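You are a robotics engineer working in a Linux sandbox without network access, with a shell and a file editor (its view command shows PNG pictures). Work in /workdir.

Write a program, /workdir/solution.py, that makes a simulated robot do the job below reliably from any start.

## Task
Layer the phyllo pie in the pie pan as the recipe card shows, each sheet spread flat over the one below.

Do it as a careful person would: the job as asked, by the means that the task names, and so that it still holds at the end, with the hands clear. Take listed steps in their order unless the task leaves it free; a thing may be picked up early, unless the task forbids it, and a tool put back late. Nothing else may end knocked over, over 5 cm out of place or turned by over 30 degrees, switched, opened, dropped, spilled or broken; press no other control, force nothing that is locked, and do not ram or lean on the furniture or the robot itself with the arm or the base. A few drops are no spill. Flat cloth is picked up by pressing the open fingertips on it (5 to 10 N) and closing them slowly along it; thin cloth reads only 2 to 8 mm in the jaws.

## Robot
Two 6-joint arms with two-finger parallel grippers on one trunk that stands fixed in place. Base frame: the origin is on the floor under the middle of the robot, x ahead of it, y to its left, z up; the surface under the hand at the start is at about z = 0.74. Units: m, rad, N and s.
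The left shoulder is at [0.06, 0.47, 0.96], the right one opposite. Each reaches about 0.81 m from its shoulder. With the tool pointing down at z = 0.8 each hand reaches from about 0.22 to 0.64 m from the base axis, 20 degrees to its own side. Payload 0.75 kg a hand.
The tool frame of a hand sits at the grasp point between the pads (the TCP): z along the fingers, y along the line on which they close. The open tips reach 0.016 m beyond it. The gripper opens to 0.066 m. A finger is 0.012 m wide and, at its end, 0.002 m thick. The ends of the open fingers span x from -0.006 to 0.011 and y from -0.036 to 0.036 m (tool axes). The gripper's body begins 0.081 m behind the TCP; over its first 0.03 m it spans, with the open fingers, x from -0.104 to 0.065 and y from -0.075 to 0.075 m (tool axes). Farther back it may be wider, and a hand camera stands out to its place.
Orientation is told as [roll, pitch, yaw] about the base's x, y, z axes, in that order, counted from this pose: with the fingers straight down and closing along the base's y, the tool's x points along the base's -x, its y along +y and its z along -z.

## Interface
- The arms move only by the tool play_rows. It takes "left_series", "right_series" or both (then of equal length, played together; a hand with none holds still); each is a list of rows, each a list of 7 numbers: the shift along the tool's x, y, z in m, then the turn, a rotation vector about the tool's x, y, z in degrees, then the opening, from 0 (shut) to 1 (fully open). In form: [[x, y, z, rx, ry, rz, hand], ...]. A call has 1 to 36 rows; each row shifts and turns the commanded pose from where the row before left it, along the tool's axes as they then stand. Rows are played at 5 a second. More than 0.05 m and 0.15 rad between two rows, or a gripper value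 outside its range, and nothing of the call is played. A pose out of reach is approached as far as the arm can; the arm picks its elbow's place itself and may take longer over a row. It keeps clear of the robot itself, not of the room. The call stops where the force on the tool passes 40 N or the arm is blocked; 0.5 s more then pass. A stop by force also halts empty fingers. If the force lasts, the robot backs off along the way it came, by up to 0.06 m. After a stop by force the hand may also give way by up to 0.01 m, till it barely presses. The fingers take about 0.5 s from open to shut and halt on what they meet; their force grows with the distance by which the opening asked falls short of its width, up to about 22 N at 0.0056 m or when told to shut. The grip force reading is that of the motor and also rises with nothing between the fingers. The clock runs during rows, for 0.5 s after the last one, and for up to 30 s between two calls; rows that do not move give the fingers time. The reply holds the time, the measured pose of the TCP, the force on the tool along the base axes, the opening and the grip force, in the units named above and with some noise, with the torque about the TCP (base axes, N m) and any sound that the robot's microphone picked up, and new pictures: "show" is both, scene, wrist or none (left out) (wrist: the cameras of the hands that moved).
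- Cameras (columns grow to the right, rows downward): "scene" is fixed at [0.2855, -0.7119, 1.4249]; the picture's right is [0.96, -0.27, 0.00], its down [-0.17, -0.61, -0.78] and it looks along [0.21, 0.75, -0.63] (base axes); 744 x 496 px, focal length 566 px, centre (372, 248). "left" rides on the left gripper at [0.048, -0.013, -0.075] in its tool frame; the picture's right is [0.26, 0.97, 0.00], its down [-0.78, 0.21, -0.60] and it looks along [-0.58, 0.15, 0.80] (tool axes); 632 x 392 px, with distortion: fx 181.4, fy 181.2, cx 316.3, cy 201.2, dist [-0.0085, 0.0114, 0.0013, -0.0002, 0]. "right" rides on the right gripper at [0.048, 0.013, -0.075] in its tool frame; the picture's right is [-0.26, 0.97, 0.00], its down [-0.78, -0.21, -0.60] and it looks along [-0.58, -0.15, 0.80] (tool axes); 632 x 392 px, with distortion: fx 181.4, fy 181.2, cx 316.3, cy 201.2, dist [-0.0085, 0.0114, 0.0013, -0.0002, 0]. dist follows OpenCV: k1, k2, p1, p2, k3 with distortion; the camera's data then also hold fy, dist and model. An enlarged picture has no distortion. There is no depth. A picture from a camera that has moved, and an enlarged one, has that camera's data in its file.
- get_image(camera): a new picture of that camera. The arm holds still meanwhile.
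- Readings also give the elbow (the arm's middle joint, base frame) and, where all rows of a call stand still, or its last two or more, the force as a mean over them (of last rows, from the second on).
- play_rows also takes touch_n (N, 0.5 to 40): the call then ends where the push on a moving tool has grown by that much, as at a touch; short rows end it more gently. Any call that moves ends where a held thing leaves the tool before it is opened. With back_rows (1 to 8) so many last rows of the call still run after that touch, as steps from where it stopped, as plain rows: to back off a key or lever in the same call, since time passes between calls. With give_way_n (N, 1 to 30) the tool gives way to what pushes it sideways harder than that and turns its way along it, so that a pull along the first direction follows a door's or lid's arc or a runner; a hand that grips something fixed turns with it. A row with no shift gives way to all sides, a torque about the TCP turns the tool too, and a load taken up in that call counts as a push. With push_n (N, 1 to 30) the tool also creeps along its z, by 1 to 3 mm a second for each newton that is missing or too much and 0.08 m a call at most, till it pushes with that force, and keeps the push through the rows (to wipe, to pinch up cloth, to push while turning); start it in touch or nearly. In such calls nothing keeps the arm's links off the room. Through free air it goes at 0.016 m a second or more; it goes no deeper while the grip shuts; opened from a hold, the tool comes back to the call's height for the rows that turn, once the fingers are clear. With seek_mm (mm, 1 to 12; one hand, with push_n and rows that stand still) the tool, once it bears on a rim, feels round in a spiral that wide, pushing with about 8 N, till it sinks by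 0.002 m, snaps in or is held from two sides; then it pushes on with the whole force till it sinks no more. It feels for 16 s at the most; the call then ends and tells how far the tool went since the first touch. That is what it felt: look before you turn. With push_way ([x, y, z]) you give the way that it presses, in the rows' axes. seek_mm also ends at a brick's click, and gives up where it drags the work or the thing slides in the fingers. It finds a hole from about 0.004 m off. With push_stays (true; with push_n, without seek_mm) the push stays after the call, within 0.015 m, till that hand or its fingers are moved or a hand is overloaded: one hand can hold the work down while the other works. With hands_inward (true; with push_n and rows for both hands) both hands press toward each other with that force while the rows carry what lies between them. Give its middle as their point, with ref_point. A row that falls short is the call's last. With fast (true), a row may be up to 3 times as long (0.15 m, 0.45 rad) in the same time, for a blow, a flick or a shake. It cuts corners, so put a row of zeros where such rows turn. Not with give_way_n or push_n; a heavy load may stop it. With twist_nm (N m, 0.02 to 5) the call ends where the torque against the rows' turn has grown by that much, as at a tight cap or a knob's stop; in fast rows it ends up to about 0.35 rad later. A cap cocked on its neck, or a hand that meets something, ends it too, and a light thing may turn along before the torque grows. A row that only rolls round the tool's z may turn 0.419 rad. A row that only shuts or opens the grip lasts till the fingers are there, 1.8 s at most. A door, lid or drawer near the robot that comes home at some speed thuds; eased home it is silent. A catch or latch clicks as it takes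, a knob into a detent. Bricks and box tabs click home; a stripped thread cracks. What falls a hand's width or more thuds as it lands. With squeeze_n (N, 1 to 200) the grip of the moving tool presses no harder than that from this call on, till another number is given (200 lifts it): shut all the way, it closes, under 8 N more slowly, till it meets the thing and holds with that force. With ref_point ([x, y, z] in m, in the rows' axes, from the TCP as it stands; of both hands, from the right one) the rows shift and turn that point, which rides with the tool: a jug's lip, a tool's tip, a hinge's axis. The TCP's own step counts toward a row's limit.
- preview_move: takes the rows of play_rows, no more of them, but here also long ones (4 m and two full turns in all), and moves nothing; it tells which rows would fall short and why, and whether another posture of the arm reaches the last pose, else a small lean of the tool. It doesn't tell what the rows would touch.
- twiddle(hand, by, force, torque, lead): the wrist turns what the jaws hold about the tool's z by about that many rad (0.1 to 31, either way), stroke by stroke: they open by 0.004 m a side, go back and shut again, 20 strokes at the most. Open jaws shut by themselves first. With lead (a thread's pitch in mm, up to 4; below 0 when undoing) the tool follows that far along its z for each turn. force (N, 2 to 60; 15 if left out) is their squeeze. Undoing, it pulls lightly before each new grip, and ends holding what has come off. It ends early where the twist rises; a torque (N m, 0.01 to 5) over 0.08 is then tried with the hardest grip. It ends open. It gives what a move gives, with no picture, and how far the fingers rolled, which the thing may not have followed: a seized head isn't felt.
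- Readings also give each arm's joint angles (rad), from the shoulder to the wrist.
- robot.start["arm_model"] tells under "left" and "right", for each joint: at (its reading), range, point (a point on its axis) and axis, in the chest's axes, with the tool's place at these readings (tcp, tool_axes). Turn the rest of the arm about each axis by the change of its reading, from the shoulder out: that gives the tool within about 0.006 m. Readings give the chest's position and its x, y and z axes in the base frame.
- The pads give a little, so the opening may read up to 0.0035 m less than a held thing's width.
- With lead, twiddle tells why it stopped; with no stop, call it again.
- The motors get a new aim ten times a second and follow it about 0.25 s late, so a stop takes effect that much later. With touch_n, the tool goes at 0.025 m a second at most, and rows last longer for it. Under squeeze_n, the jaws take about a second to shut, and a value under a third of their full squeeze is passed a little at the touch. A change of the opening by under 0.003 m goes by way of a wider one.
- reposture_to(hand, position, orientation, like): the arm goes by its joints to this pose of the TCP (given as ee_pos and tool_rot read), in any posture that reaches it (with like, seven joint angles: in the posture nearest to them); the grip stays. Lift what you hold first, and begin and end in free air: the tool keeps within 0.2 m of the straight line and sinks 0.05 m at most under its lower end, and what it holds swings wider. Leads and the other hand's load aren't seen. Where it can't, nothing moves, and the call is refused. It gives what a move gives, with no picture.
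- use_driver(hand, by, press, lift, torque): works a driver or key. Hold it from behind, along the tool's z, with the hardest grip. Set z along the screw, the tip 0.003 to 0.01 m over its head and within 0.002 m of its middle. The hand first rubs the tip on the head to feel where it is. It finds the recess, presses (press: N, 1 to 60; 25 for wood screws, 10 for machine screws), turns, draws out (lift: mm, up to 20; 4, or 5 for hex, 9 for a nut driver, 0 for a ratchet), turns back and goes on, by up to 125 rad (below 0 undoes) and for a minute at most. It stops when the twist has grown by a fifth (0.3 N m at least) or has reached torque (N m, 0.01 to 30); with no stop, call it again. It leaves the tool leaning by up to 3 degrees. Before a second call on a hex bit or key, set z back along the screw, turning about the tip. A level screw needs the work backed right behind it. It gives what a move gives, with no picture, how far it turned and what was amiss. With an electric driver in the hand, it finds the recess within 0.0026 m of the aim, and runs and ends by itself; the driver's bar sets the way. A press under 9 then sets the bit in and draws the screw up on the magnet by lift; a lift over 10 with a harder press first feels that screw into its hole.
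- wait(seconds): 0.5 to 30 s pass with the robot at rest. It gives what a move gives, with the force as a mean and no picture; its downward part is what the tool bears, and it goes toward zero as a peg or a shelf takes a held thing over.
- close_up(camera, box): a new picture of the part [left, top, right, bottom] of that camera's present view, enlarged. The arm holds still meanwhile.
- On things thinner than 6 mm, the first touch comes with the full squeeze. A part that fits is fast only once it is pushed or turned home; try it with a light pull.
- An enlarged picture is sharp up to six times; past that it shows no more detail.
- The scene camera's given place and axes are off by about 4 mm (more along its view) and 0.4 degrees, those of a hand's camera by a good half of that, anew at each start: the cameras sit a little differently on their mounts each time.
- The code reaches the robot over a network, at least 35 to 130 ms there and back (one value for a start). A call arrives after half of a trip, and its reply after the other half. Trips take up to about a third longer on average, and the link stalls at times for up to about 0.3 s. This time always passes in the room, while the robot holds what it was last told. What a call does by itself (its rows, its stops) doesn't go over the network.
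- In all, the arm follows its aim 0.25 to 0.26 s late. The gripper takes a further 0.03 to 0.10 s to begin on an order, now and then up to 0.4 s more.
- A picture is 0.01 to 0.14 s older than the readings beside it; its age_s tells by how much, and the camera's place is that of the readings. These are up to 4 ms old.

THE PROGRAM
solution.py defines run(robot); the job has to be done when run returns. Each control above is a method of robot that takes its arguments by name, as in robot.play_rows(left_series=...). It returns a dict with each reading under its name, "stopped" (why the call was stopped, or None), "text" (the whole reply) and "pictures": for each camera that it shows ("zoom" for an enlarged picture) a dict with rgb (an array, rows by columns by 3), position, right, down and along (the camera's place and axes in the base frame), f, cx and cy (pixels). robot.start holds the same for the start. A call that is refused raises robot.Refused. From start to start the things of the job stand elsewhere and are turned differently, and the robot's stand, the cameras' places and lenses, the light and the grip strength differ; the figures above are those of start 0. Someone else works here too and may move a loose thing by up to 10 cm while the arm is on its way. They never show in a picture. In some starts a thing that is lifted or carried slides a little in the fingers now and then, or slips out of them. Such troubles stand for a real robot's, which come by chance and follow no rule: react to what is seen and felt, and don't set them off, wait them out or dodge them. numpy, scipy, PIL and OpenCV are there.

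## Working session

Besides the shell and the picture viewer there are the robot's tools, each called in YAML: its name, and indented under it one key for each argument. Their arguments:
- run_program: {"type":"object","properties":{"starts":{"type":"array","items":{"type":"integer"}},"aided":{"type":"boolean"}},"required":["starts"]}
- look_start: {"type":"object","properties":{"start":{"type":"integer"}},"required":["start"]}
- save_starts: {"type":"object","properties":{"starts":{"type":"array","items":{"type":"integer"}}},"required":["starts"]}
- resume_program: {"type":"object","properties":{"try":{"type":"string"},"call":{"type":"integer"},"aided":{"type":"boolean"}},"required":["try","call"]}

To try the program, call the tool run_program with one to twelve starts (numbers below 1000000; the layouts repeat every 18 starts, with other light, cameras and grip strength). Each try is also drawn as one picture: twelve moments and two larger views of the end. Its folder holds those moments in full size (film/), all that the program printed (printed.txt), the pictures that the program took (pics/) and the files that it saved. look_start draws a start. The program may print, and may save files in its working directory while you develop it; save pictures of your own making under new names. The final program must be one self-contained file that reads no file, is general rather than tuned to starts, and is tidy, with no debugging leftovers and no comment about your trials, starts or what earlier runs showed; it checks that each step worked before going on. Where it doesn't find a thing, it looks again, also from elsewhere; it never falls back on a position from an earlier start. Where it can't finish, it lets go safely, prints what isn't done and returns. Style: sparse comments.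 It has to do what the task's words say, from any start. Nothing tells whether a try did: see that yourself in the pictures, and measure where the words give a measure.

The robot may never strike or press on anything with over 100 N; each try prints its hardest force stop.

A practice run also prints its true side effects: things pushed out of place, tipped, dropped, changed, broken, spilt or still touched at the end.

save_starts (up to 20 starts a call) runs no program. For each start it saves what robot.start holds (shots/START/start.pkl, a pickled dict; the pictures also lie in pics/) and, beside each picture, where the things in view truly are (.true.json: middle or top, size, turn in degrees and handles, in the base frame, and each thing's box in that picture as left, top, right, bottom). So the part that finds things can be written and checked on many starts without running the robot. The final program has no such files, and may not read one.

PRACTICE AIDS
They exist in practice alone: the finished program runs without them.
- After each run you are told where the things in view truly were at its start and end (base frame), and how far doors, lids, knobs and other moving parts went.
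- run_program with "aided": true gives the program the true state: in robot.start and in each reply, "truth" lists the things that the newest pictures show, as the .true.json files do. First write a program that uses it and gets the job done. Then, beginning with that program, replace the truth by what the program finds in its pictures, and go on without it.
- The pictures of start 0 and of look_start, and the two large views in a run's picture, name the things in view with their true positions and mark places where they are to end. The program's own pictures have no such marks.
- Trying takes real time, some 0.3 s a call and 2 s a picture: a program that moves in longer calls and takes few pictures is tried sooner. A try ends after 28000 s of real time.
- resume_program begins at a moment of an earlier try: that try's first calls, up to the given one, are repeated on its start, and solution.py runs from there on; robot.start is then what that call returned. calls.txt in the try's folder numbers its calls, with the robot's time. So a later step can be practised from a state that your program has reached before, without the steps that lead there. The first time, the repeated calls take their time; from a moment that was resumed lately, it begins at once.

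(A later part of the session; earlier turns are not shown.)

```bash
cd /workdir; cat src/b_see.py
```

```text
# ---------------------------------------------------------------- seeing

# The fingers' silhouettes in the left camera, in focal lengths from the picture's centre.
SHUT_FINGERS = [[(-1.2, 1.2), (-.68, .35), (-.6, 0), (-.47, -.16), (-.3, -.13), (.03, -.23), (.52, .05), (.8, .08),
                 (.93, .38), (1.2, 1.2)]]
OPEN_FINGERS = [[(-1.8, -.38), (-1.1, -.27), (-.31, -.3), (-.3, -.22), (-.95, 1.2), (-1.8, 1.2)],
                [(.29, -.04), (.33, -.14), (1., .2), (1.4, .25), (1.8, .5), (1.8, 1.2), (.5, 1.2)]]

VIEW_DOUBT, SHAPE_DRIFT, EDGE_WEIGHT = np.repeat([0.012, 0.002], 3), np.array([0.001, 0.001, 0.004]), 0.09


def sample(image, uv):
    uv = np.float32(uv - 0.5)
    flat = uv.reshape(-1, uv.shape[-2], 2)
    return cv2.remap(image, flat, None, cv2.INTER_LINEAR).reshape(uv.shape[:-1] + image.shape[2:])


def ramp(value, low, high):
    return np.clip((value - low) / (high - low), 0, 1)


def hues(rgb):
    """Brightness, redness and yellowness of colours given relative to the table's."""
    r, g, b = np.moveaxis(rgb + 0.04, -1, 0)
    return g - 0.04, np.log(r / g), np.log(g / b)


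def gold(rgb):
    return 1.4 * rgb[..., 1] - rgb[..., 2]


def likeness(kind, rgb):
    light, red, yellow = hues(rgb)
    if kind == 'sheet':
        return ramp(light, 1.1, 1.3) * ramp(yellow, 0.03, 0.08) * ramp(yellow, 0.38, 0.28)
    if kind == 'board':
        return ramp(red, 0.12, 0.24) * ramp(yellow, 0.6, 0.45)
    if kind == 'mat':
        return ramp(red + yellow, -0.2, -0.45)
    if kind == 'butter':
        return ramp(yellow, 0.13, 0.25) * ramp(red, 0.35, 0.25) * ramp(light, 0.3, 0.5)
    return ramp(light, 1.1, 1.45) * ramp(yellow, 0.13, 0.07)


class View(Unknown):
    """A picture; unknown is the error (turn about the TCP, then shift) of its camera beyond the arm's offsets."""

    def __init__(self, picture, arm):
        self.picture, self.arm = picture, arm
        self.rgb = cv2.GaussianBlur(np.asarray(picture['rgb'], np.float32), (0, 0), 0.6)
        self.position = np.array(picture['position'], float)
        self.axes = np.array([picture[k] for k in ('right', 'down', 'along')], float)
        self.focal = np.array([picture['f'], picture.get('fy', picture['f'])])
        self.centre = np.array([picture['cx'], picture['cy']])
        self.pivot, self.levers = arm.reading()[0], levers(arm.side, *arm.reading())
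        super().__init__(arm.rest_at(self.pivot), np.diag(VIEW_DOUBT ** 2))
        free = np.ones(self.rgb.shape[:2], np.uint8)
        for finger in (SHUT_FINGERS if arm.width < 0.01 else OPEN_FINGERS):
            cv2.fillPoly(free, [np.int32(np.array(finger) * (SIDE[arm.side], 1) * self.focal + self.centre)], 0)
        self.free = cv2.erode(free, np.ones((7, 7)), borderValue=0).astype(np.float32)
        if arm.white is None:
            rgb, seen = self.look_at(place((0.48, 0, 0), square(0.45, 0.01)[27:63], TABLE), 1.)
            arm.white = np.median(rgb[seen], 0)

    def eye(self):
        error = self.levers @ self.arm.offsets.value + self.value
        T = turn(error[:3])
        return self.pivot + error[3:] + T @ (self.position - self.pivot), self.axes @ T.T

    def project(self, points):
        position, axes = self.eye()
        d = (points - position) @ axes.T
        xy = d[..., :2] / np.maximum(d[..., 2:], 0.3 * norm(d, axis=-1, keepdims=True))
        k1, k2, p1, p2, k3 = self.picture.get('dist', (0,) * 5)
        x, y, r = xy[..., 0], xy[..., 1], dot(xy, xy)
        s = 1 + r * (k1 + r * (k2 + r * k3))
        bent = np.stack([x * s + 2 * p1 * x * y + p2 * (r + 2 * x * x),
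                         y * s + p1 * (r + 2 * y * y) + 2 * p2 * x * y], -1)
        return bent * self.focal + self.centre

    def colours(self, uv, white=None):
        return sample(self.rgb, uv) / (self.arm.white if white is None else white), sample(self.free, uv) > 0.99

    def look_at(self, points, white=None):
        """Colours at these points and whether they are in sight."""
        return self.colours(self.project(points), white)


class Shape(Unknown):
    """A flat rectangular thing at pose (x, y, yaw), lying on another shape or on the table."""

    def __init__(self, kind, pose, on=None):
        super().__init__(pose, np.diag(np.square((0.05, 0.05, 0.3))))
        self.kind, self.on, self.support = kind, on, 0.
        self.size, self.thickness = np.array(SIZES[kind][:2]), SIZES[kind][2]

    @property
    def pose(self):
        return self.value

    def outline(self, spacing=0.005):
        points, normals = [], []
        margin = {'pan': 0.025, 'board': 0.012, 'mat': 0.012}.get(self.kind, 0.004)
        for axis in (0, 1):
            half = self.size[1 - axis] / 2 - margin
            along = np.linspace(-half, half, max(int(2 * half / spacing), 10))
            for normal in (np.eye(2)[axis], -np.eye(2)[axis]):
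                points.append(normal * self.size / 2 + np.outer(along, np.eye(2)[1 - axis]))
                normals.append(np.tile(normal, (len(along), 1)))
        return np.vstack(points), np.vstack(normals)

    def underside(self, P):
        """Heights of the thing's underside at these points."""
        flat = np.zeros(P.shape[:-1])
        if self.on is None:
            return flat + (BOARD_TOP - self.thickness if self.kind == 'board' else TABLE)
        top, beyond = self.on.underside(P) + self.on.thickness, self.on.beyond
        if self.kind == 'sheet':
            return np.maximum(top - 13 * beyond(P).max(-1).clip(0) ** 2, TABLE)
        middle = beyond(place(self.pose, (0, 0)))
        corners = beyond(place(self.pose, self.size / 2 * [(1, 1), (1, -1), (-1, 1), (-1, -1)]))
        if corners.min(0).max() > -0.002:
            return flat + TABLE
        edge, tipped = middle.argmax(), ramp(middle.max(), -0.002, 0.004)
        return top - tipped * self.on.thickness * beyond(P)[..., edge] / max(corners[:, edge].max(), 0.01)

    def beyond(self, P):
        return abs(local(self.pose, P)[..., :2]) - self.size / 2

    def rim(self, eye):
        """Points of the outline as seen from eye, in the thing's own frame, and their outward normals."""
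        points, normals = self.outline()
        P = place(self.pose, points)
        side_shows = dot(place((0, 0, self.pose[2]), normals), eye - P) > 0
        return np.c_[points, self.underside(P) + self.thickness * ~(side_shows & (self.kind in SOLID_COLOURED))], normals


SOLID_COLOURED, FILLINGS = ('board', 'mat', 'butter'), ('butter', 'feta')


def wall_shows(P, outward, eye):
    return dot(outward, eye - P) < 0.2 * (eye[2] - RIM)


def edge_strength(kind, rgb):
    """How much each place along outward colour profiles looks like that thing's edge."""
    light, red, yellow = hues(rgb)
    if kind == 'pan':
        return 5 * gaussian_filter1d(light, 1.5, order=1) * ramp(gaussian_filter1d(light, 1.5), 1.1, 0.9)
    light = light / (light.mean(-1, keepdims=True) + 0.1)
    tint = {'board': red, 'mat': -(red + yellow) / 2, 'butter': gold(rgb) / 2}.get(kind, light)
    return -5 * gaussian_filter1d(tint, 2., order=1)


def match(view, shape, covers, reach):
    """Finds the shape's edges within reach pixels of where they are expected."""
    eye = view.eye()[0]
    points, normals = shape.rim(eye)
    P, normals = place(shape.pose, points), place((0, 0, shape.pose[2]), normals)
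    uv = view.project(P)
    along = view.project(P + 1e-3 * np.cross(UP, normals)) - uv
    across = unit(along[:, ::-1] * (1, -1) + 1e-9)
    across *= np.sign(dot(across, view.project(P + 1e-3 * normals) - uv))[:, None]
    offsets = np.arange(-reach - 2, reach + 2.1, 0.5)
    rgb, seen = view.colours(uv[:, None] + offsets[:, None] * across[:, None])
    seen = minimum_filter1d(seen, 7)
    shown = seen[:, len(offsets) // 2] & (norm(along, axis=1) > 0.1) & (unit(eye - P)[:, 2] > 0.35)
    if shape.kind == 'pan':
        dough = likeness('sheet', rgb[:, len(offsets) // 2 - 4:len(offsets) // 2 + 1]).mean(1)
        shown &= wall_shows(P, normals, eye) & (dough < 0.4)
    if shape.kind == 'sheet':
        shown &= points[:, 1] > -SHEET[1] / 2 + 1e-3
    for cover in covers:
        through = P + (eye - P) * ((cover.underside(P) - P[:, 2]) / (eye[2] - P[:, 2]))[:, None]
        shown &= cover.beyond(through).max(-1) > 0.003
    strength = edge_strength(shape.kind, rgb) * seen
    best = 4 + (strength * np.exp(-0.5 * (offsets / (1.5 * reach)) ** 2))[:, 4:-4].argmax(1)
    low, peak, high = (strength[np.arange(len(best)), best + i] for i in (-1, 0, 1))
    found = shown & (peak > 0.05) & (peak >= np.maximum(low, high))
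    offset = offsets[best] + 0.25 * (high - low) / np.maximum(2 * peak - low - high, 1e-6)
    tolerance = np.maximum(2, 0.002 * view.focal[0] / norm(P - eye, axis=1))
    return points[found], across[found], (dot(uv, across) + offset)[found], tolerance[found], shown.sum()


class Belief:
    """All that the accepted pictures have shown of arms, cameras and things, as one normal distribution."""

    def __init__(self):
        self.parts, self.spread, self.pending = [], np.zeros((0, 0)), None

    def fit(self, views, shapes, reaches):
        """Adjusts all unknowns until the outlines lie on the pictures' edges; notes how well each is supported."""
        parts = list(dict.fromkeys(self.parts + [view.arm.offsets for view in views] + views + shapes))
        ends = np.cumsum([len(part.guess) for part in parts])
        columns = {part: slice(end - len(part.guess), end) for part, end in zip(parts, ends)}
        spread = block_diag(self.spread, *(part.spread for part in parts[len(self.parts):]))
        for shape in shapes:
            spread[columns[shape], columns[shape]] += np.diag(SHAPE_DRIFT ** 2)
        prior = np.linalg.inv(spread)

        def misses(view, shape, points, across, target, *_):
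            """The edges' misses in pixels, and how they change with the unknowns."""
            P = place(shape.pose, points)
            miss, *moved = (dot(view.project(P + step), across) - target for step in 1e-4 * np.eye(4, 3, -1))
            slope, slopes = (np.array(moved) - miss).T / 1e-4, np.zeros((len(miss), ends[-1]))
            slopes[:, columns[view]] = -np.c_[np.cross(P - view.pivot, slope), slope]
            slopes[:, columns[view.arm.offsets]] = slopes[:, columns[view]] @ view.levers
            slopes[:, columns[shape]] = np.c_[slope[:, :2], np.cross(P - place(shape.pose, (0, 0)), slope)[:, 2]]
            return miss, slopes

        for reach in reaches:
            matches = [(view, shape, *match(view, shape, [s for s in shapes if s.on is shape], reach))
                       for view in views for shape in shapes]
            for scale in np.maximum(0.7, reach * np.array([0.5, 0.25, 0.12])):
                miss, slopes = map(np.concatenate, zip(*(misses(*m) for m in matches)))
                weighted = slopes.T * EDGE_WEIGHT / (1 + (miss / scale) ** 2)
                away = np.concatenate([part.value - part.guess for part in parts])
                known = prior + weighted @ slopes
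                step = np.linalg.solve(known, prior @ away + weighted @ miss)
                for part in parts:
                    part.value = part.value - step[columns[part]]
        self.pending = parts, known
        counts = np.reshape([((abs(misses(*m)[0]) < m[-2]).sum(), m[-1]) for m in matches], (len(views), -1, 2))
        for shape, (hits, shown) in zip(shapes, counts.sum(0)):
            shape.support = hits / (shown + 5)
        return counts[..., 0] / (counts[..., 1] + 5)

    def settle(self, good):
        """Takes the last fit over if it is good, else forgets it."""
        parts, known = self.pending
        for part in parts:
            part.value = part.guess = part.value if good else part.guess
        if good:
            self.parts, self.spread = parts, np.linalg.inv(known)
        return good


def square(half, cell):
    steps = np.arange(-half, half, cell) + cell / 2
    return np.stack(np.meshgrid(steps, steps, indexing='ij'), -1)


def mean_over(image, size, cell):
    return cv2.blur(np.float32(image), tuple(int(s / cell / 2) * 2 + 1 for s in size[::-1]),
                    borderType=cv2.BORDER_REPLICATE)


def patch_score(views, kind, P, cell):
    """How well a rectangle around each point has the thing's colour while its surroundings do not."""
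    size, scores = np.array(SIZES[kind][:2]), []
    outer = size + size[1] / 3
    share = size.prod() / outer.prod()
    for view in views:
        rgb, seen = view.look_at(P)
        mask, sure = likeness(kind, rgb) * seen, 1.
        if kind == 'board':
            mask, sure = np.maximum(mask, likeness('sheet', rgb)), ramp(mean_over(mask, size, cell), -0.02, 0.03)
        mask = np.where(seen, mask, 0.4)
        inside = mean_over(mask, size, cell)
        scores.append(sure * (inside - 0.7 * (mean_over(mask, outer, cell) - share * inside) / (1 - share)))
    return np.max(scores, 0)


def outline_score(views, kind, P, cell, on_dough=False):
    """How well all four edges of the thing show around each point."""
    sights, size, total = [(view.eye()[0], *view.look_at(P)) for view in views], SIZES[kind], 1.
    for axis, sign in product((0, 1), (1, -1)):
        edges, weights = 0.03, 0.1
        for eye, rgb, seen in sights:
            light, red, yellow = hues(rgb)
            seen = minimum_filter1d(seen, 5, axis)
            if kind == 'pan':
                inside = np.roll(light, 2 * sign, axis)
                edge = ramp(light / (inside + 0.01), 1.05, 1.25) * ramp(inside, 1., 0.8) * (abs(red + yellow) < 0.25)
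                edge = maximum_filter1d(edge, 3, axis)
                seen &= wall_shows(P, sign * unit(P.take(1, axis) - P.take(0, axis))[0], eye)
                seen &= np.roll(likeness('sheet', rgb), sign, axis) < 0.5
            else:
                tint = gold(rgb) if kind == 'butter' else np.where(yellow < 0.2, np.log(light + 0.05), -3)
                if on_dough:
                    tint = np.log(rgb[..., 2] + 0.05) * (-1.5 if kind == 'butter' else 2.5)
                edge = sum(share * ramp(np.roll(tint, k * sign, axis) - np.roll(tint, -k * sign, axis), 0.05, 0.35)
                           for k, share in ((3, 0.7), (1, 0.3)))
            edges, weights = edges + edge * seen, weights + seen
        line = mean_over(edges / weights, np.roll((cell, 0.8 * size[1 - axis]), axis), cell)
        total = total * np.roll(line, -sign * round(size[axis] / 2 / cell), axis).clip(0.02)
    return total ** 0.25


def search(score_of, views, kind, z, centre, distance, cell, yaws, avoid=()):
    """Places within that distance of centre where a thing of this kind seems to lie, as (score, pose), best first."""
    found, (length, width, _) = [], SIZES[kind]
    grid = square(distance + length / 2 + 0.015, cell)
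    for yaw in yaws:
        P = place((*centre[:2], yaw), grid, z)
        score = score_of(views, kind, P, cell)
        score[(P[..., 0] < 0.22) | (P[..., 0] > 0.76) | (norm(grid, axis=-1) > distance)] = 0
        for shape in avoid:
            score[shape.beyond(P).max(-1) < 0.3 * width] = 0
        peaks = np.argwhere((score == maximum_filter(score, 9)) & (score > 0.25))
        found += [(float(score[i, j]), np.r_[P[i, j, :2], yaw]) for i, j in peaks]
    best = []
    for score, pose in sorted(found, key=lambda f: -f[0]):
        if all(norm(pose[:2] - other[:2]) > 0.9 * width for _, other in best):
            best.append((score, pose))
    return best


def fan(middle, half, step):
    return middle + rad(np.arange(-half, half + 1, step))


def well_supported(supports, pan):
    """Whether both cameras see board and mat where they are thought to be, and the pan shows."""
    return supports[:, :2].min() > 0.3 and supports[:, :2].mean() > 0.55 and pan.support > 0.3


def find_room(belief, views):
    """Board, mat and pan, sought all over the table; None if one is not seen."""
    for lean in 0.035 * np.vstack([np.zeros(6), np.eye(2, 6), -np.eye(2, 6)]):
        views[0].value, views[1].value = lean, -lean
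        found = [search(patch_score, views, 'board', BOARD_TOP, (0.48, -0.22), 0.3, 0.006, fan(0, 36, 6)),
                 search(patch_score, views, 'mat', TABLE, (0.48, 0.3), 0.3, 0.006, fan(0, 42, 6))]
        if not all(found):
            continue
        room = [Shape(kind, best[0][1]) for kind, best in zip(('board', 'mat'), found)]
        supports = belief.fit(views, room, (25, 14, 8, 4))
        for _, pose in search(outline_score, views, 'pan', RIM, (0.48, 0.05), 0.27, 0.003, fan(0, 21, 3), room)[:1]:
            room.append(Shape('pan', pose))
            supports = belief.fit(views, room, (4, 4, 3))
        if belief.settle(len(room) == 3 and well_supported(supports, room[2]) and room[2].support > 0.5):
            return room


def coverage(views, kind, P):
    """How much each of these points looks like that kind of thing; nan where no camera sees it."""
    sights = [view.look_at(P) for view in views]
    count = sum(seen.astype(float) for _, seen in sights)
    return sum(likeness(kind, rgb) * seen for rgb, seen in sights) / np.where(count, count, np.nan)


def find_top_sheet(views, board):
    """The uppermost sheet of the shingled pile, which is the leftmost."""
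    grid = square(0.16, 0.002)[50:110]
    covered = np.nan_to_num(coverage(views[-1:], 'sheet', place(board.pose, grid, BOARD_TOP))).mean(0) > 0.5
    if covered.sum() * 0.002 < 0.7 * SHEET[1]:
        return None
    middle = place(board.pose, (-0.019, grid[0, covered, 1].max() - SHEET[1] / 2))
    return Shape('sheet', (*middle[:2], board.pose[2]), board)


def swivel(view, sheet):
    """By how much the sheet has been turned about its near left corner, judged by its left edge."""
    angle, aside, along = np.meshgrid(fan(0, 16, 0.5), np.arange(-0.006, 0.007, 0.001), np.arange(0.1, 0.235, 0.003))
    sights = []
    for side in (-0.003, 0.003):
        P = place(sheet.pose, CORNER + np.stack([along, along * np.tan(angle) + aside + side], -1))
        sights.append(view.look_at(P + sheet.underside(P)[..., None] * UP))
    (inner, seen), (outer, _) = sights
    edge = (seen * (inner - outer)[..., 1].clip(0) / inner[..., 1].clip(1) * likeness('sheet', inner)).mean(-1)
    return angle[..., 0].flat[edge.argmax()] if edge.max() > 0.1 else 0.


def filling_near(view, kind, centre, distance):
    """The (score, pose) of a filling of this kind within that distance of centre."""
    found = search(outline_score, [view], kind, TABLE + 0.013, centre, distance, 0.0015,
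                   fan(0, 42 if kind == 'butter' else 87, 6))
    return found[0] if found and found[0][0] > 0.45 else None


def find_fillings(view, kind, mat, avoid):
    """Fillings of this kind on the mat or the table, surest first."""
    rough = search(patch_score, [view], kind, TABLE + 0.013, (0.48, 0.3), 0.38, 0.004, rad((0, 45, 90, 135)), avoid)
    found = filter(None, (filling_near(view, kind, pose, 0.025) for _, pose in rough[:8]))
    fillings = []
    for _, pose in sorted(found, key=lambda f: -f[0]):
        if all(norm(pose[:2] - other.pose[:2]) > 0.03 for other in fillings):
            fillings.append(Shape(kind, pose, mat))
    return fillings


def fillings_in_pan(views, kind, pan, level):
    """Places in the pan's frame of the fillings of this kind that lie open on the dough."""
    found = search(partial(outline_score, on_dough=True), views, kind, level + 0.01, pan.pose, 0.14, 0.002,
                   fan(0, 40 if kind == 'butter' else 85, 10))
    return [local(pan.pose, pose)[:2] for score, pose in found if score > 0.68 and within(pan.pose, PAN, pose, -0.03)]


def filled(views, pan, level):
    """The share of a sheet's place in the pan that is bright with dough."""
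    sights = [view.look_at(place(pan.pose, square(0.1, 0.005)[:, 6:34], level)) for view in views]
    seen = np.any([seen for _, seen in sights], 0)
    return np.any([seen & (rgb[..., 1] > 1.1) for rgb, seen in sights], 0).sum() / max(seen.sum(), 1)
```

```bash
cd /workdir; cat src/c_plan.py; cat src/d_main.py
```

```text
# ---------------------------------------------------------------- planning

CORNER = np.array([-SHEET[0] / 2, SHEET[1] / 2])
GRIP_Z, BITE, ENTRY = 0.782, 0.019, 0.025
ASKEW = -np.arctan2(SHEET[1], SHEET[0])
DRAG_HEIGHT, DROP_HEIGHT, LAST_PULL, OVERSHOOT = 0.12, 0.026, 0.05, 0.02
VIA, SWEEP, BOW = (0.03, -0.1), rad(-22), 0.01
Plan = namedtuple('Plan', 'cost side flip tips axes')
Grip = namedtuple('Grip', 'cost width take put')


def overlap(p, R, width, pan, board, outside, inside, room=0.02):
    """How deep the hand would stand in the room's things, given the heights in and around the pan."""
    P = p[..., None, :] + hand_points(width) @ np.swapaxes(R, -1, -2)
    floor = np.where(within(pan, PAN, P, 0.006), max(outside, RIM + 0.006), outside)
    floor[within(pan, PAN, P, -0.02)] = inside
    floor[within(board, BOARD, P, 0.002)] = BOARD_TOP + 0.004
    floor[P[..., 0] < STAND_FRONT + room] = STAND_TOP + 0.035
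    card = np.minimum(TABLE + (local(pan, P)[..., 0] - 0.15) / 0.3, 1.03)
    floor = np.where(abs(local(pan, P)[..., 1]) < 0.2, np.maximum(floor, card), floor)
    return (floor - P[..., 2]).max(-1).clip(0, 0.03) / 0.002


def span(length, height, friction=0.45):
    """Ground covered by a strip that is lifted at one end and just begins to slide."""
    lying = np.linspace(length - 1e-3, 1e-3, 80)
    a, free = friction * lying, length - lying
    return np.interp(height, np.hypot(free, a) - a, lying + a * np.arcsinh(free / a))


def drag_path(sheet, held, pan, level):
    """The (fingertip, sheet's yaw, slope) along the way: over the rim corner first, then down along the diagonal.

    The way down bows to the left, so that the hanging near corner does not jam on the pan's right wall."""
    length = norm(CORNER + held)
    start, end = place(sheet, -CORNER, BOARD_TOP), place(pan, -CORNER, level)
    crossing, ahead = place(pan, -CORNER + VIA, RIM), end + LAST_PULL * pointing(pan[2] + ASKEW)
    keys = [(*start, sheet[2], GRIP_Z - BOARD_TOP),
            (*(start + 0.2 * (crossing - start)), pan[2] + SWEEP, 0.9 * DRAG_HEIGHT),
            (*crossing, pan[2] + SWEEP, DRAG_HEIGHT),
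            (*(ahead + OVERSHOOT * pointing(pan[2] + np.pi / 2)), pan[2], DRAG_HEIGHT),
            (*(end - 0.003 * pointing(pan[2] + ASKEW)), pan[2], DROP_HEIGHT)]
    stages = [(place(sheet, held, GRIP_Z), sheet[2], rad(35))]
    for k in range(1, 14):
        *tail, yaw, height = PchipInterpolator((0, 3, 6, 9, 13), keys)(k)
        aside = np.interp(k, (8, 10, 12, 13), (0, BOW, BOW, -0.002)) * pointing(pan[2] + np.pi / 2)
        tip = tail - span(length, height) * pointing(yaw + ASKEW) + height * UP + aside
        stages.append((tip, yaw, rad(np.interp(height, (DROP_HEIGHT, 0.13), (33, 55)))))
    return stages


def at_tip(tip, R, width=0., flip=1):
    """The TCP that puts the lower fingertip at tip."""
    return tip - TIP * R[..., 2] - flip * R[..., 1] * width / 2


def scoop_path(sheet, z):
    """The lower fingertip before the overhanging corner, under it, raising it and ready to grip."""
    e, slope = unit(z * (1, 1, 0)), -z[..., 2:]
    x, y = np.moveaxis(e @ yawed(sheet[2]), -1, 0)[:2]
    edge = place(sheet, CORNER + (0.010, -0.010)) - 0.010 * e / np.maximum(x, -y)[..., None]
    low = np.maximum(0.763 - BITE * slope, TABLE + 0.007) * UP
    under = edge + BITE * np.sqrt(1 - slope ** 2) * e
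    return (edge - ENTRY * e + low, under + low, under + 0.002 * e + 0.766 * UP, edge + (BITE + 0.003) * e + GRIP_Z * UP)


def cheapest(costs, links):
    total, back = costs[0], []
    for cost, link in zip(costs[1:], links):
        ways = total[:, None] + link
        back.append(ways.argmin(0))
        total = ways.min(0) + cost
    picks = [total.argmin()]
    for b in back[::-1]:
        picks.append(b[picks[-1]])
    return total.min(), picks[::-1]


def heading(z, normal):
    """Where a hand pointing along z would point if the sheet in its fingers were bent back flat."""
    flat = z - (z[..., 2] + dot(z, normal))[..., None] / (1 + normal[..., 2:]) * (normal + UP)
    return np.arctan2(flat[..., 1], flat[..., 0])


def plan_sheet(side, flip, sheet, board, pan, level, keep=None, gripped=None):
    """Chooses the hand's orientation all along the way; flip says which finger goes under the sheet.

    The sheet turns with the hand, so the hand has to lay it down at the angle at which it took it."""
    held = CORNER + (0.018, -0.016) if keep is None else local(sheet, scoop_path(sheet, keep)[-1])[:2]
    stages = drag_path(sheet, held, pan, level)
    skew, pitch = (g.ravel() for g in np.meshgrid(np.arange(-130, 101, 8), (25, 30, 35, 40, 45, 51, 58, 65, 73)))
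    z = pointing(sheet[2] + rad(skew), rad(pitch))
    axes = [frame(z, -flip * UP)]
    before, under = (at_tip(tip, axes[0], JAW, flip) for tip in scoop_path(sheet, z)[:2])
    trouble = [3 * strain(side, p, axes[0]) + overlap(p, axes[0], JAW, pan, board, TABLE + 0.005, level + 0.004)
               for p in (before, under)]
    costs = [10 * np.maximum(*trouble) + ((pitch - 38) / 10) ** 2 + ((skew + 30) / 30) ** 2
             + 1e3 * ((skew > 15) | (skew < -100) | (pitch > 60))]
    if keep is not None:
        costs[0] += 2e3 * (1 - z @ keep)
    wrists, angles = [joints(side, under, axes[0])[0][:, 3:]], []
    weights = np.r_[5, np.full(len(stages) - 5, 1), 2, 3, 5, 8]
    for i, (tip, yaw, slope) in enumerate(stages):
        normal = pointing(yaw + ASKEW, slope - np.pi / 2)
        last, R = i == len(stages) - 1, frame(z, -flip * normal)
        width = 0.04 if i == 0 else 0.02 * last
        p = at_tip(tip, R, width, flip)
        trouble = strain(side, p, R) + overlap(p, R, width, pan, board, RIM + 0.004, level + 0.004)
        if last:
            trouble += overlap(p + retreat(R), R, width, pan, board, TABLE, TABLE, 0.008)
        costs.append(10 * trouble + weights[i] * (np.arcsin(np.clip(z @ normal, -1, 1)) / 0.5) ** 2)
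        angles.append(heading(z, -flip * R[..., 1]) - yaw)
        wrists.append(joints(side, p, R)[0][:, 3:])
        axes.append(R)
    links = [2 * ((a[:, None] - b) ** 2).sum(-1) + 20 * (1 - z @ z.T) for a, b in zip(wrists, wrists[1:])]
    links[0] *= 0.6
    slack = rad(np.r_[2, np.full(len(stages) - 5, 12), 10, 7, 4, 2])
    choices = rad(np.arange(-80, 41, 5))
    if gripped:
        R, yaw = gripped
        costs[1], choices = 2e3 * (1 - z @ R[:, 2]), [heading(R[:, 2], -flip * R[:, 1]) - yaw]
        slack[0] = np.inf
    cost, picks = min(cheapest(costs[:1] + [c + (wrap(a - angle) / s) ** 2 for c, a, s in zip(costs[1:], angles, slack)],
                               links) for angle in choices)
    return Plan(cost, side, flip, [stage[0] for stage in stages], [R[k] for R, k in zip(axes, picks)])


def retreat(R):
    """The step that draws the fingers out from under a laid corner."""
    return 0.012 * UP - 0.035 * unit(R[..., 2] * (1, 1, 0))


def best_plan(*layout):
    return min((plan_sheet(side, flip, *layout) for side in SIDE for flip in (1, -1)), key=lambda plan: plan.cost)


def above(point, azimuth, pitch, R):
    """The TCP that has the fingertips just over the height of point, with the pads at it."""
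    return at_tip(point + (0.002 + 0.007 * np.cos(pitch)) * UP + 0.005 * np.cos(pitch) * pointing(azimuth), R)


def best_grip(item, others, pan, board, goal, keep=None):
    """The easiest way for the left hand to take a filling and set it down flat at goal."""
    middle, grips = place(item.pose, (0, 0)), []
    turns = pan[2] + rad(np.arange(-180, 180, 15))
    for pitch, room in product(rad((40, 45, 52, 60, 70, 80, 90)), (0.02, 0.012)):
        width, Rs = item.size[1] + room, facing(turns, pitch)
        ps = above(goal + 0.006 * UP, turns, pitch, Rs)
        putting = (10 * (strain('left', ps, Rs) + overlap(ps, Rs, width, pan, board, TABLE, TABLE))
                   + 3 * strain('left', ps + 0.07 * UP, Rs) + 2 * wrap(turns - pan[2], np.pi / 2) ** 2)
        for quarter, askew in product(range(0, 360, 90 if item.kind == 'butter' else 180), (0, -18, 18)):
            azimuth = item.pose[2] + rad(quarter + askew)
            sides = np.outer((0.5, -0.5), pointing(azimuth + np.pi / 2))
            over_mat = item.on.beyond(middle + sides * width).max(-1) < 0.008
            low = np.maximum(item.underside(middle + sides * item.size[1]), over_mat * (TABLE + item.on.thickness))
            R = turn(np.arctan2(low[0] - low[1], width) * pointing(azimuth)) @ facing(azimuth, pitch)
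            p = above(middle + low.mean() * UP, azimuth, pitch, R)
            cost = (10 * (strain('left', p, R) + overlap(p, R, width, pan, board, TABLE - 0.01, TABLE))
                    + 3 * strain('left', p + 0.08 * UP, R) + 4 * (np.pi / 2 - pitch) ** 2 - 150 * room + abs(askew))
            hand = p + hand_points(width) @ R.T
            for other in others:
                beside = hand[hand[:, 2] < other.underside(hand) + other.thickness + 0.003]
                cost += 4e3 * (0.004 - other.beyond(beside).max(-1)).max(initial=0)
            if keep is not None:
                cost += 50 * norm(turn_of(keep.T @ R)) ** 2
            costs = cost + putting + 0.3 * ((joints('left', ps, Rs)[0] - joints('left', p, R)[0])[:, 3:] ** 2).sum(1)
            grips.append(Grip(costs.min(), width, (p, R), (ps[costs.argmin()], Rs[costs.argmin()])))
    return min(grips, key=lambda grip: grip.cost)


# ---------------------------------------------------------------- the job

# Where the hands look from: x, y, z, azimuth and pitch of the left hand, mirrored for the right.
OUTLOOKS = ((0.245, 0.24, 1.25, -10, 72), (0.22, 0.29, 1.29, -15, 68), (0.24, 0.33, 1.2, -15, 74),
            (0.33, 0.3, 1.22, -20, 76))
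# The feta lies beside the butter below it, not on top, where it would slide off.
SLOTS = {'butter': ((0, 0.05), (0, -0.05)), 'feta': ((0.055, 0), (-0.055, 0))}
GRIPPED = {'butter': (0.029, 0.036), 'feta': (0.035, 0.0445)}
TRIES = 5


class Trouble(Exception):
    pass


class Cook:
    def __init__(self, robot):
        self.robot, self.arms = robot, {side: Arm(robot, side) for side in SIDE}
        self.outlooks, self.belief, self.level = dict.fromkeys(SIDE), Belief(), PAN_FLOOR
        self.views = self.room = self.board = self.mat = self.pan = None

    def look(self, side):
        return View(self.robot.get_image(camera=side)['pictures'][side], self.arms[side])

    def go(self, side, pose):
        arm, self.outlooks[side] = self.arms[side], None
        for _ in range(2):
            with suppress(self.robot.Refused):
                if arm.jump(*pose):
                    return
            arm.move([raised(arm.pose(), 0.08)])
        raise Trouble(f'the {side} arm was stopped on its way')

    def withdraw(self, outlook=OUTLOOKS[0]):
        x, y, z, azimuth, pitch = outlook
        for side, arm in sorted(self.arms.items(), key=lambda item: -item[1].pose()[0][2]):
            if self.outlooks[side] != outlook:
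                self.go(side, (np.array([x, SIDE[side] * y, z]), facing(SIDE[side] * rad(azimuth), rad(pitch))))
                arm.grip(0, 1)
                self.outlooks[side] = outlook

    def take_in(self):
        """Finds board, mat and pan where they stood, or else anew."""
        if self.room and self.belief.settle(well_supported(self.belief.fit(self.views, self.room, (10, 5, 3)), self.pan)):
            return True
        room = find_room(self.belief, self.views)
        if room:
            self.board, self.mat, self.pan = self.room = room
        return room

    def survey(self, wanted, find, first=0):
        """Looks over the table, from one place after another until find() gives something."""
        for i in range(len(OUTLOOKS)):
            self.withdraw(OUTLOOKS[(first + i) % len(OUTLOOKS)])
            self.views = [self.look(side) for side in SIDE]
            found = self.take_in() and find()
            if found:
                return found
        raise Trouble(f'cannot see {wanted}')

    def close_look(self, view, things, reaches, support=0.5):
        """Locates the hand among the things; False if the first of them is not where it was."""
        self.belief.fit([view], list(dict.fromkeys(things + self.room)), reaches)
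        moved = norm((things[0].pose - things[0].guess)[:2])
        good = self.belief.settle(things[0].support > support and moved < 0.03 and norm(view.value[3:]) < 0.012)
        if good:
            view.arm.seen_from, view.arm.rest = view.pivot, view.value
        return good

    def give_up(self):
        """Opens the hands where they are and takes them away."""
        with suppress(Trouble, self.robot.Refused):
            for side, arm in self.arms.items():
                if self.outlooks[side] is None:
                    arm.grip(1)
            self.withdraw()

    # ------------------------------------------------------------ sheets

    def top_sheet(self):
        sheet = find_top_sheet(self.views, self.board)
        if sheet:
            self.belief.fit(self.views, [sheet], (6, 4, 3))
            return self.belief.settle(sheet.support > 0.4) and sheet

    def scoop(self, sheet):
        """Slips one finger under the sheet's overhanging corner and shuts; gives the plan if the corner is held."""
        def poses(height=0.):
            R = plan.axes[0]
            return [(at_tip(tip + height * UP, R, JAW, plan.flip), R) for tip in scoop_path(sheet.pose, R[:, 2])]

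        plan = best_plan(sheet.pose, self.board.pose, self.pan.pose, self.level)
        arm = self.arms[plan.side]
        self.go(plan.side, poses(0.11)[0])
        arm.move([(*poses(0.09)[0], 1.), poses(0.07)[0]], step=0.02, squeeze_n=200)
        for height, reaches in ((0.03, (30, 15, 8, 4)), (0., (12, 6, 4))):
            if not self.close_look(self.look(plan.side), [sheet], reaches):
                arm.move([poses(0.11)[0]])
                return None
            plan = plan_sheet(plan.side, plan.flip, sheet.pose, self.board.pose, self.pan.pose, self.level,
                              plan.axes[0][:, 2])
            arm.move([poses(height)[0]], step=0.015, learn=0.7)
        tip, R = scoop_path(sheet.pose, plan.axes[0][:, 2])[-1], plan.axes[1]
        closing = [(at_tip(tip + 0.003 * UP * (w < 0.6), R, w * JAW, plan.flip), R, w) for w in (0.6, 0.45, 0.3, 0.15, 0.)]
        if arm.move(poses()[1:2], step=0.008) and arm.move(poses()[2:] + closing, step=0.008):
            arm.grip(0, 2)
            if holds_sheet(arm):
                yaw = sheet.pose[2] + swivel(self.look(OTHER[plan.side]), sheet)
                return plan_sheet(plan.side, plan.flip, sheet.pose, self.board.pose, self.pan.pose, self.level,
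                                  plan.axes[0][:, 2], (arm.pose()[1], yaw))
        self.let_go(arm)

    def let_go(self, arm):
        """Opens a little and draws the fingers out from under the sheet."""
        p, R = arm.true_goal()
        flip, opening = -np.sign(R[2, 1]), max(arm.opening, 0.3)
        tip = p + TIP * R[:, 2] + flip * R[:, 1] * arm.opening * JAW / 2
        steps = [(0, (arm.opening + opening) / 2), (0, opening), (retreat(R), opening)]
        arm.move([(at_tip(tip + step, R, w * JAW, flip), R, w) for step, w in steps], step=0.012)
        arm.move([raised(arm.true_goal(), 0.1)], step=0.015)

    def drag(self, plan):
        arm = self.arms[plan.side]
        path = [(at_tip(tip, R), R) for tip, R in zip(plan.tips[1:], plan.axes[2:])]
        for i in range(0, len(path), 4):
            arm.move(path[i:i + 4], step=0.012, swing=0.07)
            if not holds_sheet(arm):
                break
        self.let_go(arm)

    def lies_spread(self, below, taken):
        """Whether dough fills the pan and hides the filling below, and the sheet taken is gone from the board."""
        rest = find_top_sheet(self.views, self.board)
        return (filled(self.views, self.pan, self.level) > 0.8 and (not rest or rest.pose[1] < taken.pose[1] - 0.015)
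                and not (below and fillings_in_pan(self.views, below, self.pan, self.level - SIZES[below][2])))

    def add_sheet(self, below):
        for attempt in range(TRIES):
            sheet = self.survey('a sheet on the board', self.top_sheet, attempt)
            plan = self.scoop(sheet)
            if plan:
                self.drag(plan)
                self.survey('the sheet lie spread in the pan', lambda: self.lies_spread(below, sheet))
                self.level += SIZES['sheet'][2]
                return
        raise Trouble('cannot get hold of the sheet')

    # ------------------------------------------------------------ fillings

    def loose_fillings(self, kind):
        found = find_fillings(self.views[0], kind, self.mat, [self.board, self.pan])
        self.belief.fit(self.views[:1], found + [self.mat], (4, 3))
        fillings = [Shape(kind, filling.pose, self.mat) for filling in found if filling.support > 0.55]
        self.belief.settle(False)
        return fillings

    def slot(self, offset):
        return place(self.pan.pose, offset, self.level)

    def spot(self, view, fillings, reaches):
        """Finds the fillings again from close by; None if the first is gone."""
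        self.belief.fit([view], self.room, 3 * np.array(reaches))
        near = filling_near(view, fillings[0].kind, fillings[0].pose, 0.04)
        fillings = [Shape(f.kind, near[1] if near and f is fillings[0] else f.pose, self.mat) for f in fillings]
        return fillings if self.close_look(view, fillings, reaches, 0.4) else None

    def pick(self, item, others, offset):
        """Takes the filling gently; gives the grip if it is held."""
        def choose(keep=None):
            return best_grip(item, others, self.pan.pose, self.board.pose, self.slot(offset), keep)

        arm, grip = self.arms['left'], choose()
        self.go('left', raised(grip.take, 0.11))
        arm.move([(*raised(grip.take, 0.085), 1.), raised(grip.take, 0.07)], step=0.015)
        for height, reaches in ((0.035, (15, 8, 4)), (0.018, (10, 5, 4))):
            seen = self.spot(self.look('left'), [item] + others, reaches)
            if not seen:
                arm.move([raised(grip.take, 0.11)])
                return None
            item, *others = seen
            grip = choose(grip.take[1])
            arm.move([raised(grip.take, height + 0.02), raised(grip.take, height)], step=0.015, learn=0.7)
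        opening = min(1., grip.width / JAW)
        arm.move([(*raised(grip.take, 0.016), opening), grip.take], step=0.006, learn=0.5)
        for height in (0., 0.003, 0.006):
            if height:
                arm.move([raised(grip.take, height)])
            arm.grip(0, 8, squeeze_n=3)
            if arm.width < GRIPPED[item.kind][1]:
                break
        held = holds(arm, item)
        if not held:
            arm.grip(opening)
        arm.move([raised(grip.take, 0.09)], step=0.015)
        return grip if held and holds(arm, item) else None

    def put(self, item, grip):
        arm = self.arms['left']
        arm.move([raised(grip.put, 0.09), raised(grip.put, 0.03)], learn=0.7)
        held = holds(arm, item)
        if held:
            arm.move([grip.put], step=0.006)
        arm.grip(min(1., (item.size[1] + 0.012) / JAW))
        arm.move([raised(arm.true_goal(), 0.1)], step=0.015)
        return held

    def take_stock(self, kind, begun):
        """The free slots in the pan and the fillings to go there; None if the count does not add up."""
        free = list(SLOTS[kind])
        for lying in fillings_in_pan(self.views, kind, self.pan, self.level)[:len(free)]:
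            free.remove(min(free, key=lambda offset: norm(offset - lying)))
        items = self.loose_fillings(kind)
        if len(items) == len(free) or (items and free and not begun):
            return free, items[:len(free)]

    def add_fillings(self, kind):
        brought = 0
        for tries in range(len(SLOTS[kind]) + TRIES):
            free, items = self.survey(f'all the {kind}', lambda: self.take_stock(kind, brought), tries - brought)
            if not free:
                self.level += SIZES[kind][2]
                return
            around = items + (self.loose_fillings('feta') if kind == 'butter' else [])
            beside = {item: [other for other in around if other is not item] for item in items}
            cost = {(item, offset): best_grip(item, beside[item], self.pan.pose, self.board.pose, self.slot(offset)).cost
                    for item in items for offset in free}
            pairs = min((list(zip(items, order)) for order in permutations(free)), key=lambda ps: sum(map(cost.get, ps)))
            item, offset = min(pairs, key=cost.get)
            grip = self.pick(item, beside[item], offset)
            if grip and self.put(item, grip):
                brought += 1
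        raise Trouble(f'cannot bring the {kind} into the pan')


def raised(pose, height):
    return pose[0] + height * UP, pose[1]


def holds_sheet(arm):
    return 0.0004 < arm.width < 0.01


def holds(arm, item):
    return GRIPPED[item.kind][0] < arm.width < GRIPPED[item.kind][1]


def run(robot):
    cook, below = Cook(robot), None
    for done, layer in enumerate(RECIPE):
        try:
            if layer == 'sheet':
                cook.add_sheet(below)
            else:
                cook.add_fillings(layer)
        except (Trouble, robot.Refused) as trouble:
            print(f'Stopped: {trouble}. Not done: {", ".join(RECIPE[done:])}.')
            cook.give_up()
            return
        below = layer
    print('The pie is layered.')
```

```bash
cd /workdir; cat dev/mk.sh dev/lg.sh; cat dev/hook.py; cat dev/r2.py; cat dev/t20.py; cat dev/res.py; ls; ls tries 2>/dev/null | tail -15
```

```text
#!/bin/bash
cd /workdir; cat src/a_core.py src/b_see.py src/c_plan.py src/d_main.py > final.py
if [ "$1" = final ]; then cp final.py solution.py; else cat final.py dev/aid.py dev/dbg.py dev/hook.py $@ > solution.py; fi
python -m py_compile solution.py && (python -m pyflakes final.py 2>/dev/null; true)
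#!/bin/bash
for d in $(ls -d /workdir/runs/$1_start* | sort -t t -k4 -V); do echo "== $(basename $d)"; grep -v "${2:-^zzz}" $d/log.txt | cut -c1-${3:-150}; done


import traceback
def near(T,x):
    c=[t for t in things(T,{'mat':'filling board','board':'dough board'}.get(x.kind,x.kind)) if 'centre' in t]
    return min(c,key=lambda t:norm(np.array(t['centre'][:2])-x.pose[:2])) if c else None
def terr(x,T):
    t=near(T,x)
    if t is None: return '?'
    b=tsheet(t) if x.kind=='sheet' else tpose(t,off=np.pi/2); a=x.pose
    return '%d,%d,%.0f'%(round((a[0]-b[0])*1e3),round((a[1]-b[1])*1e3),np.degrees(wrap(a[2]-b[2],np.pi/2)))
def hook(cls,name):
    def deco(f):
        old=getattr(cls,name); setattr(cls,name,lambda s,*a,**k:f(s,lambda:old(s,*a,**k),*a,**k))
    return deco
STATE=dict(n=0,step='',known={},pre=None)
def tag(s,t): STATE['n']+=1; s.robot.tag='%02d%s'%(STATE['n'],t)
def alltruth(s):
    T={}
    for x in s.robot.recent[-2:]:
        for t in x: T[t['name'],tuple(np.round(t.get('centre',0),2).ravel())]=t
    return list(T.values())
@hook(Cook,'survey')
def _(s,go,*a,**k):
    tag(s,'survey'); fail=None
    try: r=go()
    except Trouble as e: fail=e
    T=alltruth(s)
    if s.outlooks['left']!=OUTLOOKS[0]: log('  OUTLOOK',OUTLOOKS.index(s.outlooks['left']))
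    if s.room is not STATE.get('room') and s.room: STATE['room']=s.room; log('room pan',terr(s.pan,T),'board',terr(s.board,T),'mat',terr(s.mat,T))
    for k in('pan','dough board','filling board'):
        for t in things(T,k)[:1]:
            if k in STATE['known'] and norm(STATE['known'][k]-t['centre'])>0.004: log('  MOVED',k,(t['centre']-STATE['known'][k]).round(3))
            STATE['known'][k]=np.array(t['centre'])
    if STATE['pre'] and things(T,'pan'):
        kind,pre=STATE['pre']; STATE['pre']=None
        new=[t for t in things(T,kind) if 'centre' in t]
        if new and kind=='sheet':
            t=max(new,key=lambda t:min([norm(np.array(t['own_corners'])-k) for k in pre]+[9])); log(STATE['msg'],'=>',showk(t,tpan(T)),'f%.2f'%filled(s.views,s.pan,s.level))
        elif new:
            t=min(new,key=lambda t:norm(t['centre']-pre)); log(STATE['msg'],'=> PUT',((local(tpan(T),np.array(t['centre']))-0.744*UP)*1e3).round().astype(int),'t%d y%d'%(t['tilt'],round(wrap(t['yaw']+90-np.degrees(tpan(T)[2]),180))))
    STATE['T']=T
    if fail: raise fail
    return r
@hook(Cook,'close_look')
def _(s,go,view,th,*a):
    r=go(); T=s.robot.recent[-1]
    (log if not r or th[0].support<0.5 else lambda *a:builtins.print(*a,file=_calls))('   look',th[0].kind[0],'OK' if r else 'BAD','sup %.2f'%th[0].support,'err',terr(th[0],T),'pan',terr(s.pan,STATE['T']),'rest',np.degrees(view.value[:3]).round(1),(view.value[3:]*1e3).round().astype(int)); tag(s,'close'); return r
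@hook(Cook,'scoop')
def _(s,go,sheet):
    tag(s,'close'); T=STATE['T']; t=near(T,sheet); r=go()
    STATE['msg']='sheet '+(pinfo(r,sheet.pose[2])+' sw%d'%round(STATE['sw']) if r else 'MISSED')
    if not r: log(STATE['msg'])
    if r and t: STATE['pre']=('sheet',[np.array(x['own_corners']) for x in things(T,'sheet') if x is not t])
    return r
@hook(Cook,'pick')
def _(s,go,item,others,offset):
    tag(s,'close'); t=near(STATE['T'],item); r=go()
    STATE['msg']='%s t%s '%(item.kind,t and t['tilt'])+('c%.0f pitch %.0f w %.1f'%(r.cost,np.degrees(np.arcsin(-r.take[1][2,2])),s.arms['left'].width*1e3) if r else 'MISSED w %.1f'%(s.arms['left'].width*1e3))
    if not r: log(STATE['msg'])
    STATE['pre']=r and (item.kind,s.slot(offset)); STATE['yaw']=r and np.arctan2(r.put[1][1,1],r.put[1][0,1])+np.pi/2 or 0
    return r
_swivel=swivel
def swivel(v,sh): a=_swivel(v,sh); STATE['sw']=np.degrees(a); return a
_drags=open('drag.pkl','wb')
@hook(Cook,'drag')
def _(s,go,plan):
    arm=s.arms[plan.side]; other='left' if plan.side=='right' else 'right'; tag(s,'drag'); rec=[]; pre=STATE['pre']
    def snap():
        T=things(s.robot.get_image(camera=other).get('truth',[]),'sheet'); p,R=arm.pose()
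        K=max([np.array(t['own_corners']) for t in T],key=lambda K:min([norm(K-k) for k in pre[1]]+[9])) if T and pre else None
        rec.append(dict(tip=p+TIP*R[:,2],R=R,w=arm.width,K=K))
    def mv(*a,**k):
        r=Arm.move(arm,*a,**k)
        if SNAP: snap()
        else: rec.append(dict(w=arm.width))
        return r
    if SNAP: snap()
    arm.move=mv
    try: r=go()
    finally: del arm.move
    W=[x['w']*1e3 for x in rec if x['w']<0.01]; STATE['msg']+=' w%.1f-%.1f'%(W[0],W[-1])
    pickle.dump(dict(plan=tuple(plan),rec=rec,pan=s.pan.pose,board=s.board.pose,level=s.level,T=STATE['T']),_drags); _drags.flush()
    return r
SNAP=True
_run=run
def run(robot):
    robot=Tap(robot); builtins_print=print
    globals()['print']=lambda *a:(log(*a),builtins.print(*a))
    try: _run(robot)
    except Exception: log(traceback.format_exc()[-700:])
    T=STATE['T']; pan=tpan(T); S=sorted([t for t in things(T,'sheet') if 'own_corners' in t],key=lambda t:t['centre'][2])
    log('end t',round(robot.last['clock']),' | '.join(' '.join(showk(t,pan).split()[i] for i in(1,5,7)) for t in S))
# replay of surveys: scores of fillings in the pan, true and ghost
exec(open('/workdir/dev/dr.py').read().split("if __name__")[0])
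exec(open('/workdir/src/d_main.py').read())
import multiprocessing as mp
def one(run):
    D=data(run); n=int(run.split('start')[1]); c=Cook(types.SimpleNamespace(start=D[0]['read'])); i=0; out=[]
    while i<len(D):
        d=D[i]
        if 'survey' not in d['tag']: i+=1; continue
        T=world(D,i,n); c.views=[view(D[i],c.arms),view(D[i+1],c.arms)]; i+=2
        if not c.take_in(): continue
        pan=tpan(T); ns=len({x['tag'] for x in D[:i] if 'drag' in x['tag']})
        for kind,open_ in (('butter',1),('feta',2)):
            if ns not in(open_,open_+1): continue
            tr=[np.array(t['centre']) for x in D[i-2:i] for t in things(x['truth'],kind) if 'centre' in t and within(pan,PAN,np.array(t['centre'])) and ns==open_]
            for a,p in search(partial(outline_score,on_dough=True),c.views,kind,0.755,c.pan.pose,0.14,0.002,fan(0,40 if kind=='butter' else 85,10))[:4]:
                if not within(c.pan.pose,PAN,p,-0.03): continue
                size=np.array(SIZES[kind][:2]); g=square(0.5,0.1).reshape(-1,2); ring=np.array([x for x in square(0.5,0.05).reshape(-1,2) if abs(x).max()>0.46])
                ys=[]
                for v in c.views:
                    (A,sa),(B,sb)=v.look_at(place(p,g*size*0.7,0.755)[None]),v.look_at(place(p,ring*(size+0.024),0.75)[None])
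                    if sa.all(): ys.append(np.r_[np.median(hues(A)[2])-np.median(hues(B)[2]),np.median(hues(A)[0])/np.median(hues(B)[0])])
                out.append((n,int(d['tag'][:2]),kind=='feta',any(norm(t[:2]-p[:2])<0.025 for t in tr),a,*np.mean(ys,0)))
    return out
if __name__=='__main__':
    runs=[r.split('/')[-1] for a in sys.argv[1:] for r in sorted(glob.glob('/workdir/runs/'+a+'*'))]
    with mp.Pool(2) as p: X=np.array(sum(p.map(one,runs,1),[]))
    np.set_printoptions(precision=2)
    for k in(0,1):
        for t in(1,0):
            m=(X[:,2]==k)&(X[:,3]==t); print('feta' if k else 'butter','true' if t else 'ghost',m.sum(),*np.percentile(X[m,4:],[0,5,50,95,100],0).T)
    print(X[(X[:,3]==1)&(X[:,4]<0.65)|(X[:,3]==0)&(X[:,4]>0.52)])
exec(open('/workdir/dev/off.py').read())
import multiprocessing as mp
def tw(P,st): a=np.degrees([heading(R[:,2],-P.flip*R[:,1])-s[1] for R,s in zip(P.axes[1:],st)]); return a[0],wrap(a-a[0],360)
def one(n):
    T=layout(n); pan,board=tpan(T),tboard(T); out=['L%d pan %s %.0f board %s %.0f'%(n,(pan[:2]*1e3).round(),np.degrees(pan[2]),(board[:2]*1e3).round(),np.degrees(board[2]))]
    for i in (0,1,2):
        s=np.r_[place(board,(-0.019,0.035-0.035*i))[:2],board[2]]; lv=PAN_FLOOR+0.006*i
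        PP=sorted((plan_sheet(a,f,s,board,pan,lv) for a in SIDE for f in(1,-1)),key=lambda p:p.cost); st=drag_path(s,CORNER+(0.018,-0.016),pan,lv)
        if PP[0].cost>float(sys.argv[1]): out.append('   %d A%s '%(i,(place(s,CORNER)[:2]*1e3).round())+' | '.join('%s d%d'%(pinfo(P,s[2]),tw(P,st)[1][-1]) for P in PP[:3]))
    return '\n'.join(out)
if __name__=='__main__':
    with mp.Pool(2) as p:
        for x in p.imap(one,range(18)): print(x)

def _run(robot):
    side=[s for s in SIDE if 0.0004<robot.start[s+'_width']<0.01][0]; other='left' if side=='right' else 'right'
    arm=Arm(robot,side); arm.opening=0.; mem={}
    arm.aim=lambda p,R,q,lift:(p,R,q,lift)
    M=np.array([CORNER*(1,1),CORNER*(1,-1),-CORNER,CORNER*(-1,1)])
    def rigid(K): P=K[:,:2]-K[:,:2].mean(0); return np.r_[K[:,:2].mean(0)*1e3,np.degrees(np.arctan2((M[:,0]*P[:,1]-M[:,1]*P[:,0]).sum(),(M*P).sum()))].round().astype(int).tolist()
    def state(t):
        T=robot.get_image(camera=other).get('truth',[]); pan=mem.setdefault('pan',things(T,'pan') and tpan(T))
        S=sorted([t for t in things(T,'sheet') if within(pan,PAN,np.array(t['centre']))],key=lambda t:-t['own_corners'][0][2])
        F=[(local(pan,np.array(t['centre']))[:2]*1e3).round().astype(int).tolist() for k in FILLINGS for t in things(T,k) if 'centre' in t and within(pan,PAN,np.array(t['centre']))]
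        K=local(pan,np.array(S[0]['own_corners']))
        log(t,[rigid(local(pan,np.array(t['own_corners']))) for t in S],'z',((K[:,2]-.744)*1e3).round().astype(int),'open %.2f'%S[0]['lies_open'],F,'w%.1f'%(arm.width*1e3))
    state('start'); pan=mem['pan']; p0,R0=arm.reading(); tip0=p0+TIP*R0[:,2]; arm.grip(0,2,squeeze_n=200)
    def to(yaw=0,h=0,ahead=0,left=0):
        R=yawed(rad(yaw))@R0; back=span(0.276,DROP_HEIGHT)-span(0.276,DROP_HEIGHT+h)-ahead
        return at_tip(tip0+h*UP+back*pointing(pan[2]+ASKEW)+left*pointing(pan[2]+ASKEW+np.pi/2),R),R
    def go(t,*P): arm.move(list(P),step=0.012,swing=0.07); state(t)
    go('turn-10',to(-10)); go('turn-20',to(-20)); go('turn0',to(0)); go('turn+10',to(10)); go('turn0',to(0))
    go('lift',to(0,.04)); go('turn-10',to(-10,.04)); go('down',to(-10))
    go('lift',to(-10,.05),to(-10,.1)); go('turn0',to(0,.1)); go('down',to(0,.05),to(0))
    go('lift',to(0,.05),to(0,.1)); go('turn-20',to(-20,.1)); go('down',to(-20,.05),to(-20)); go('turn-10',to(-10))
MUJOCO_LOG.TXT
__pycache__
dev
final.py
pics
runs
shots
solution.py
src
start0
tab.py
```

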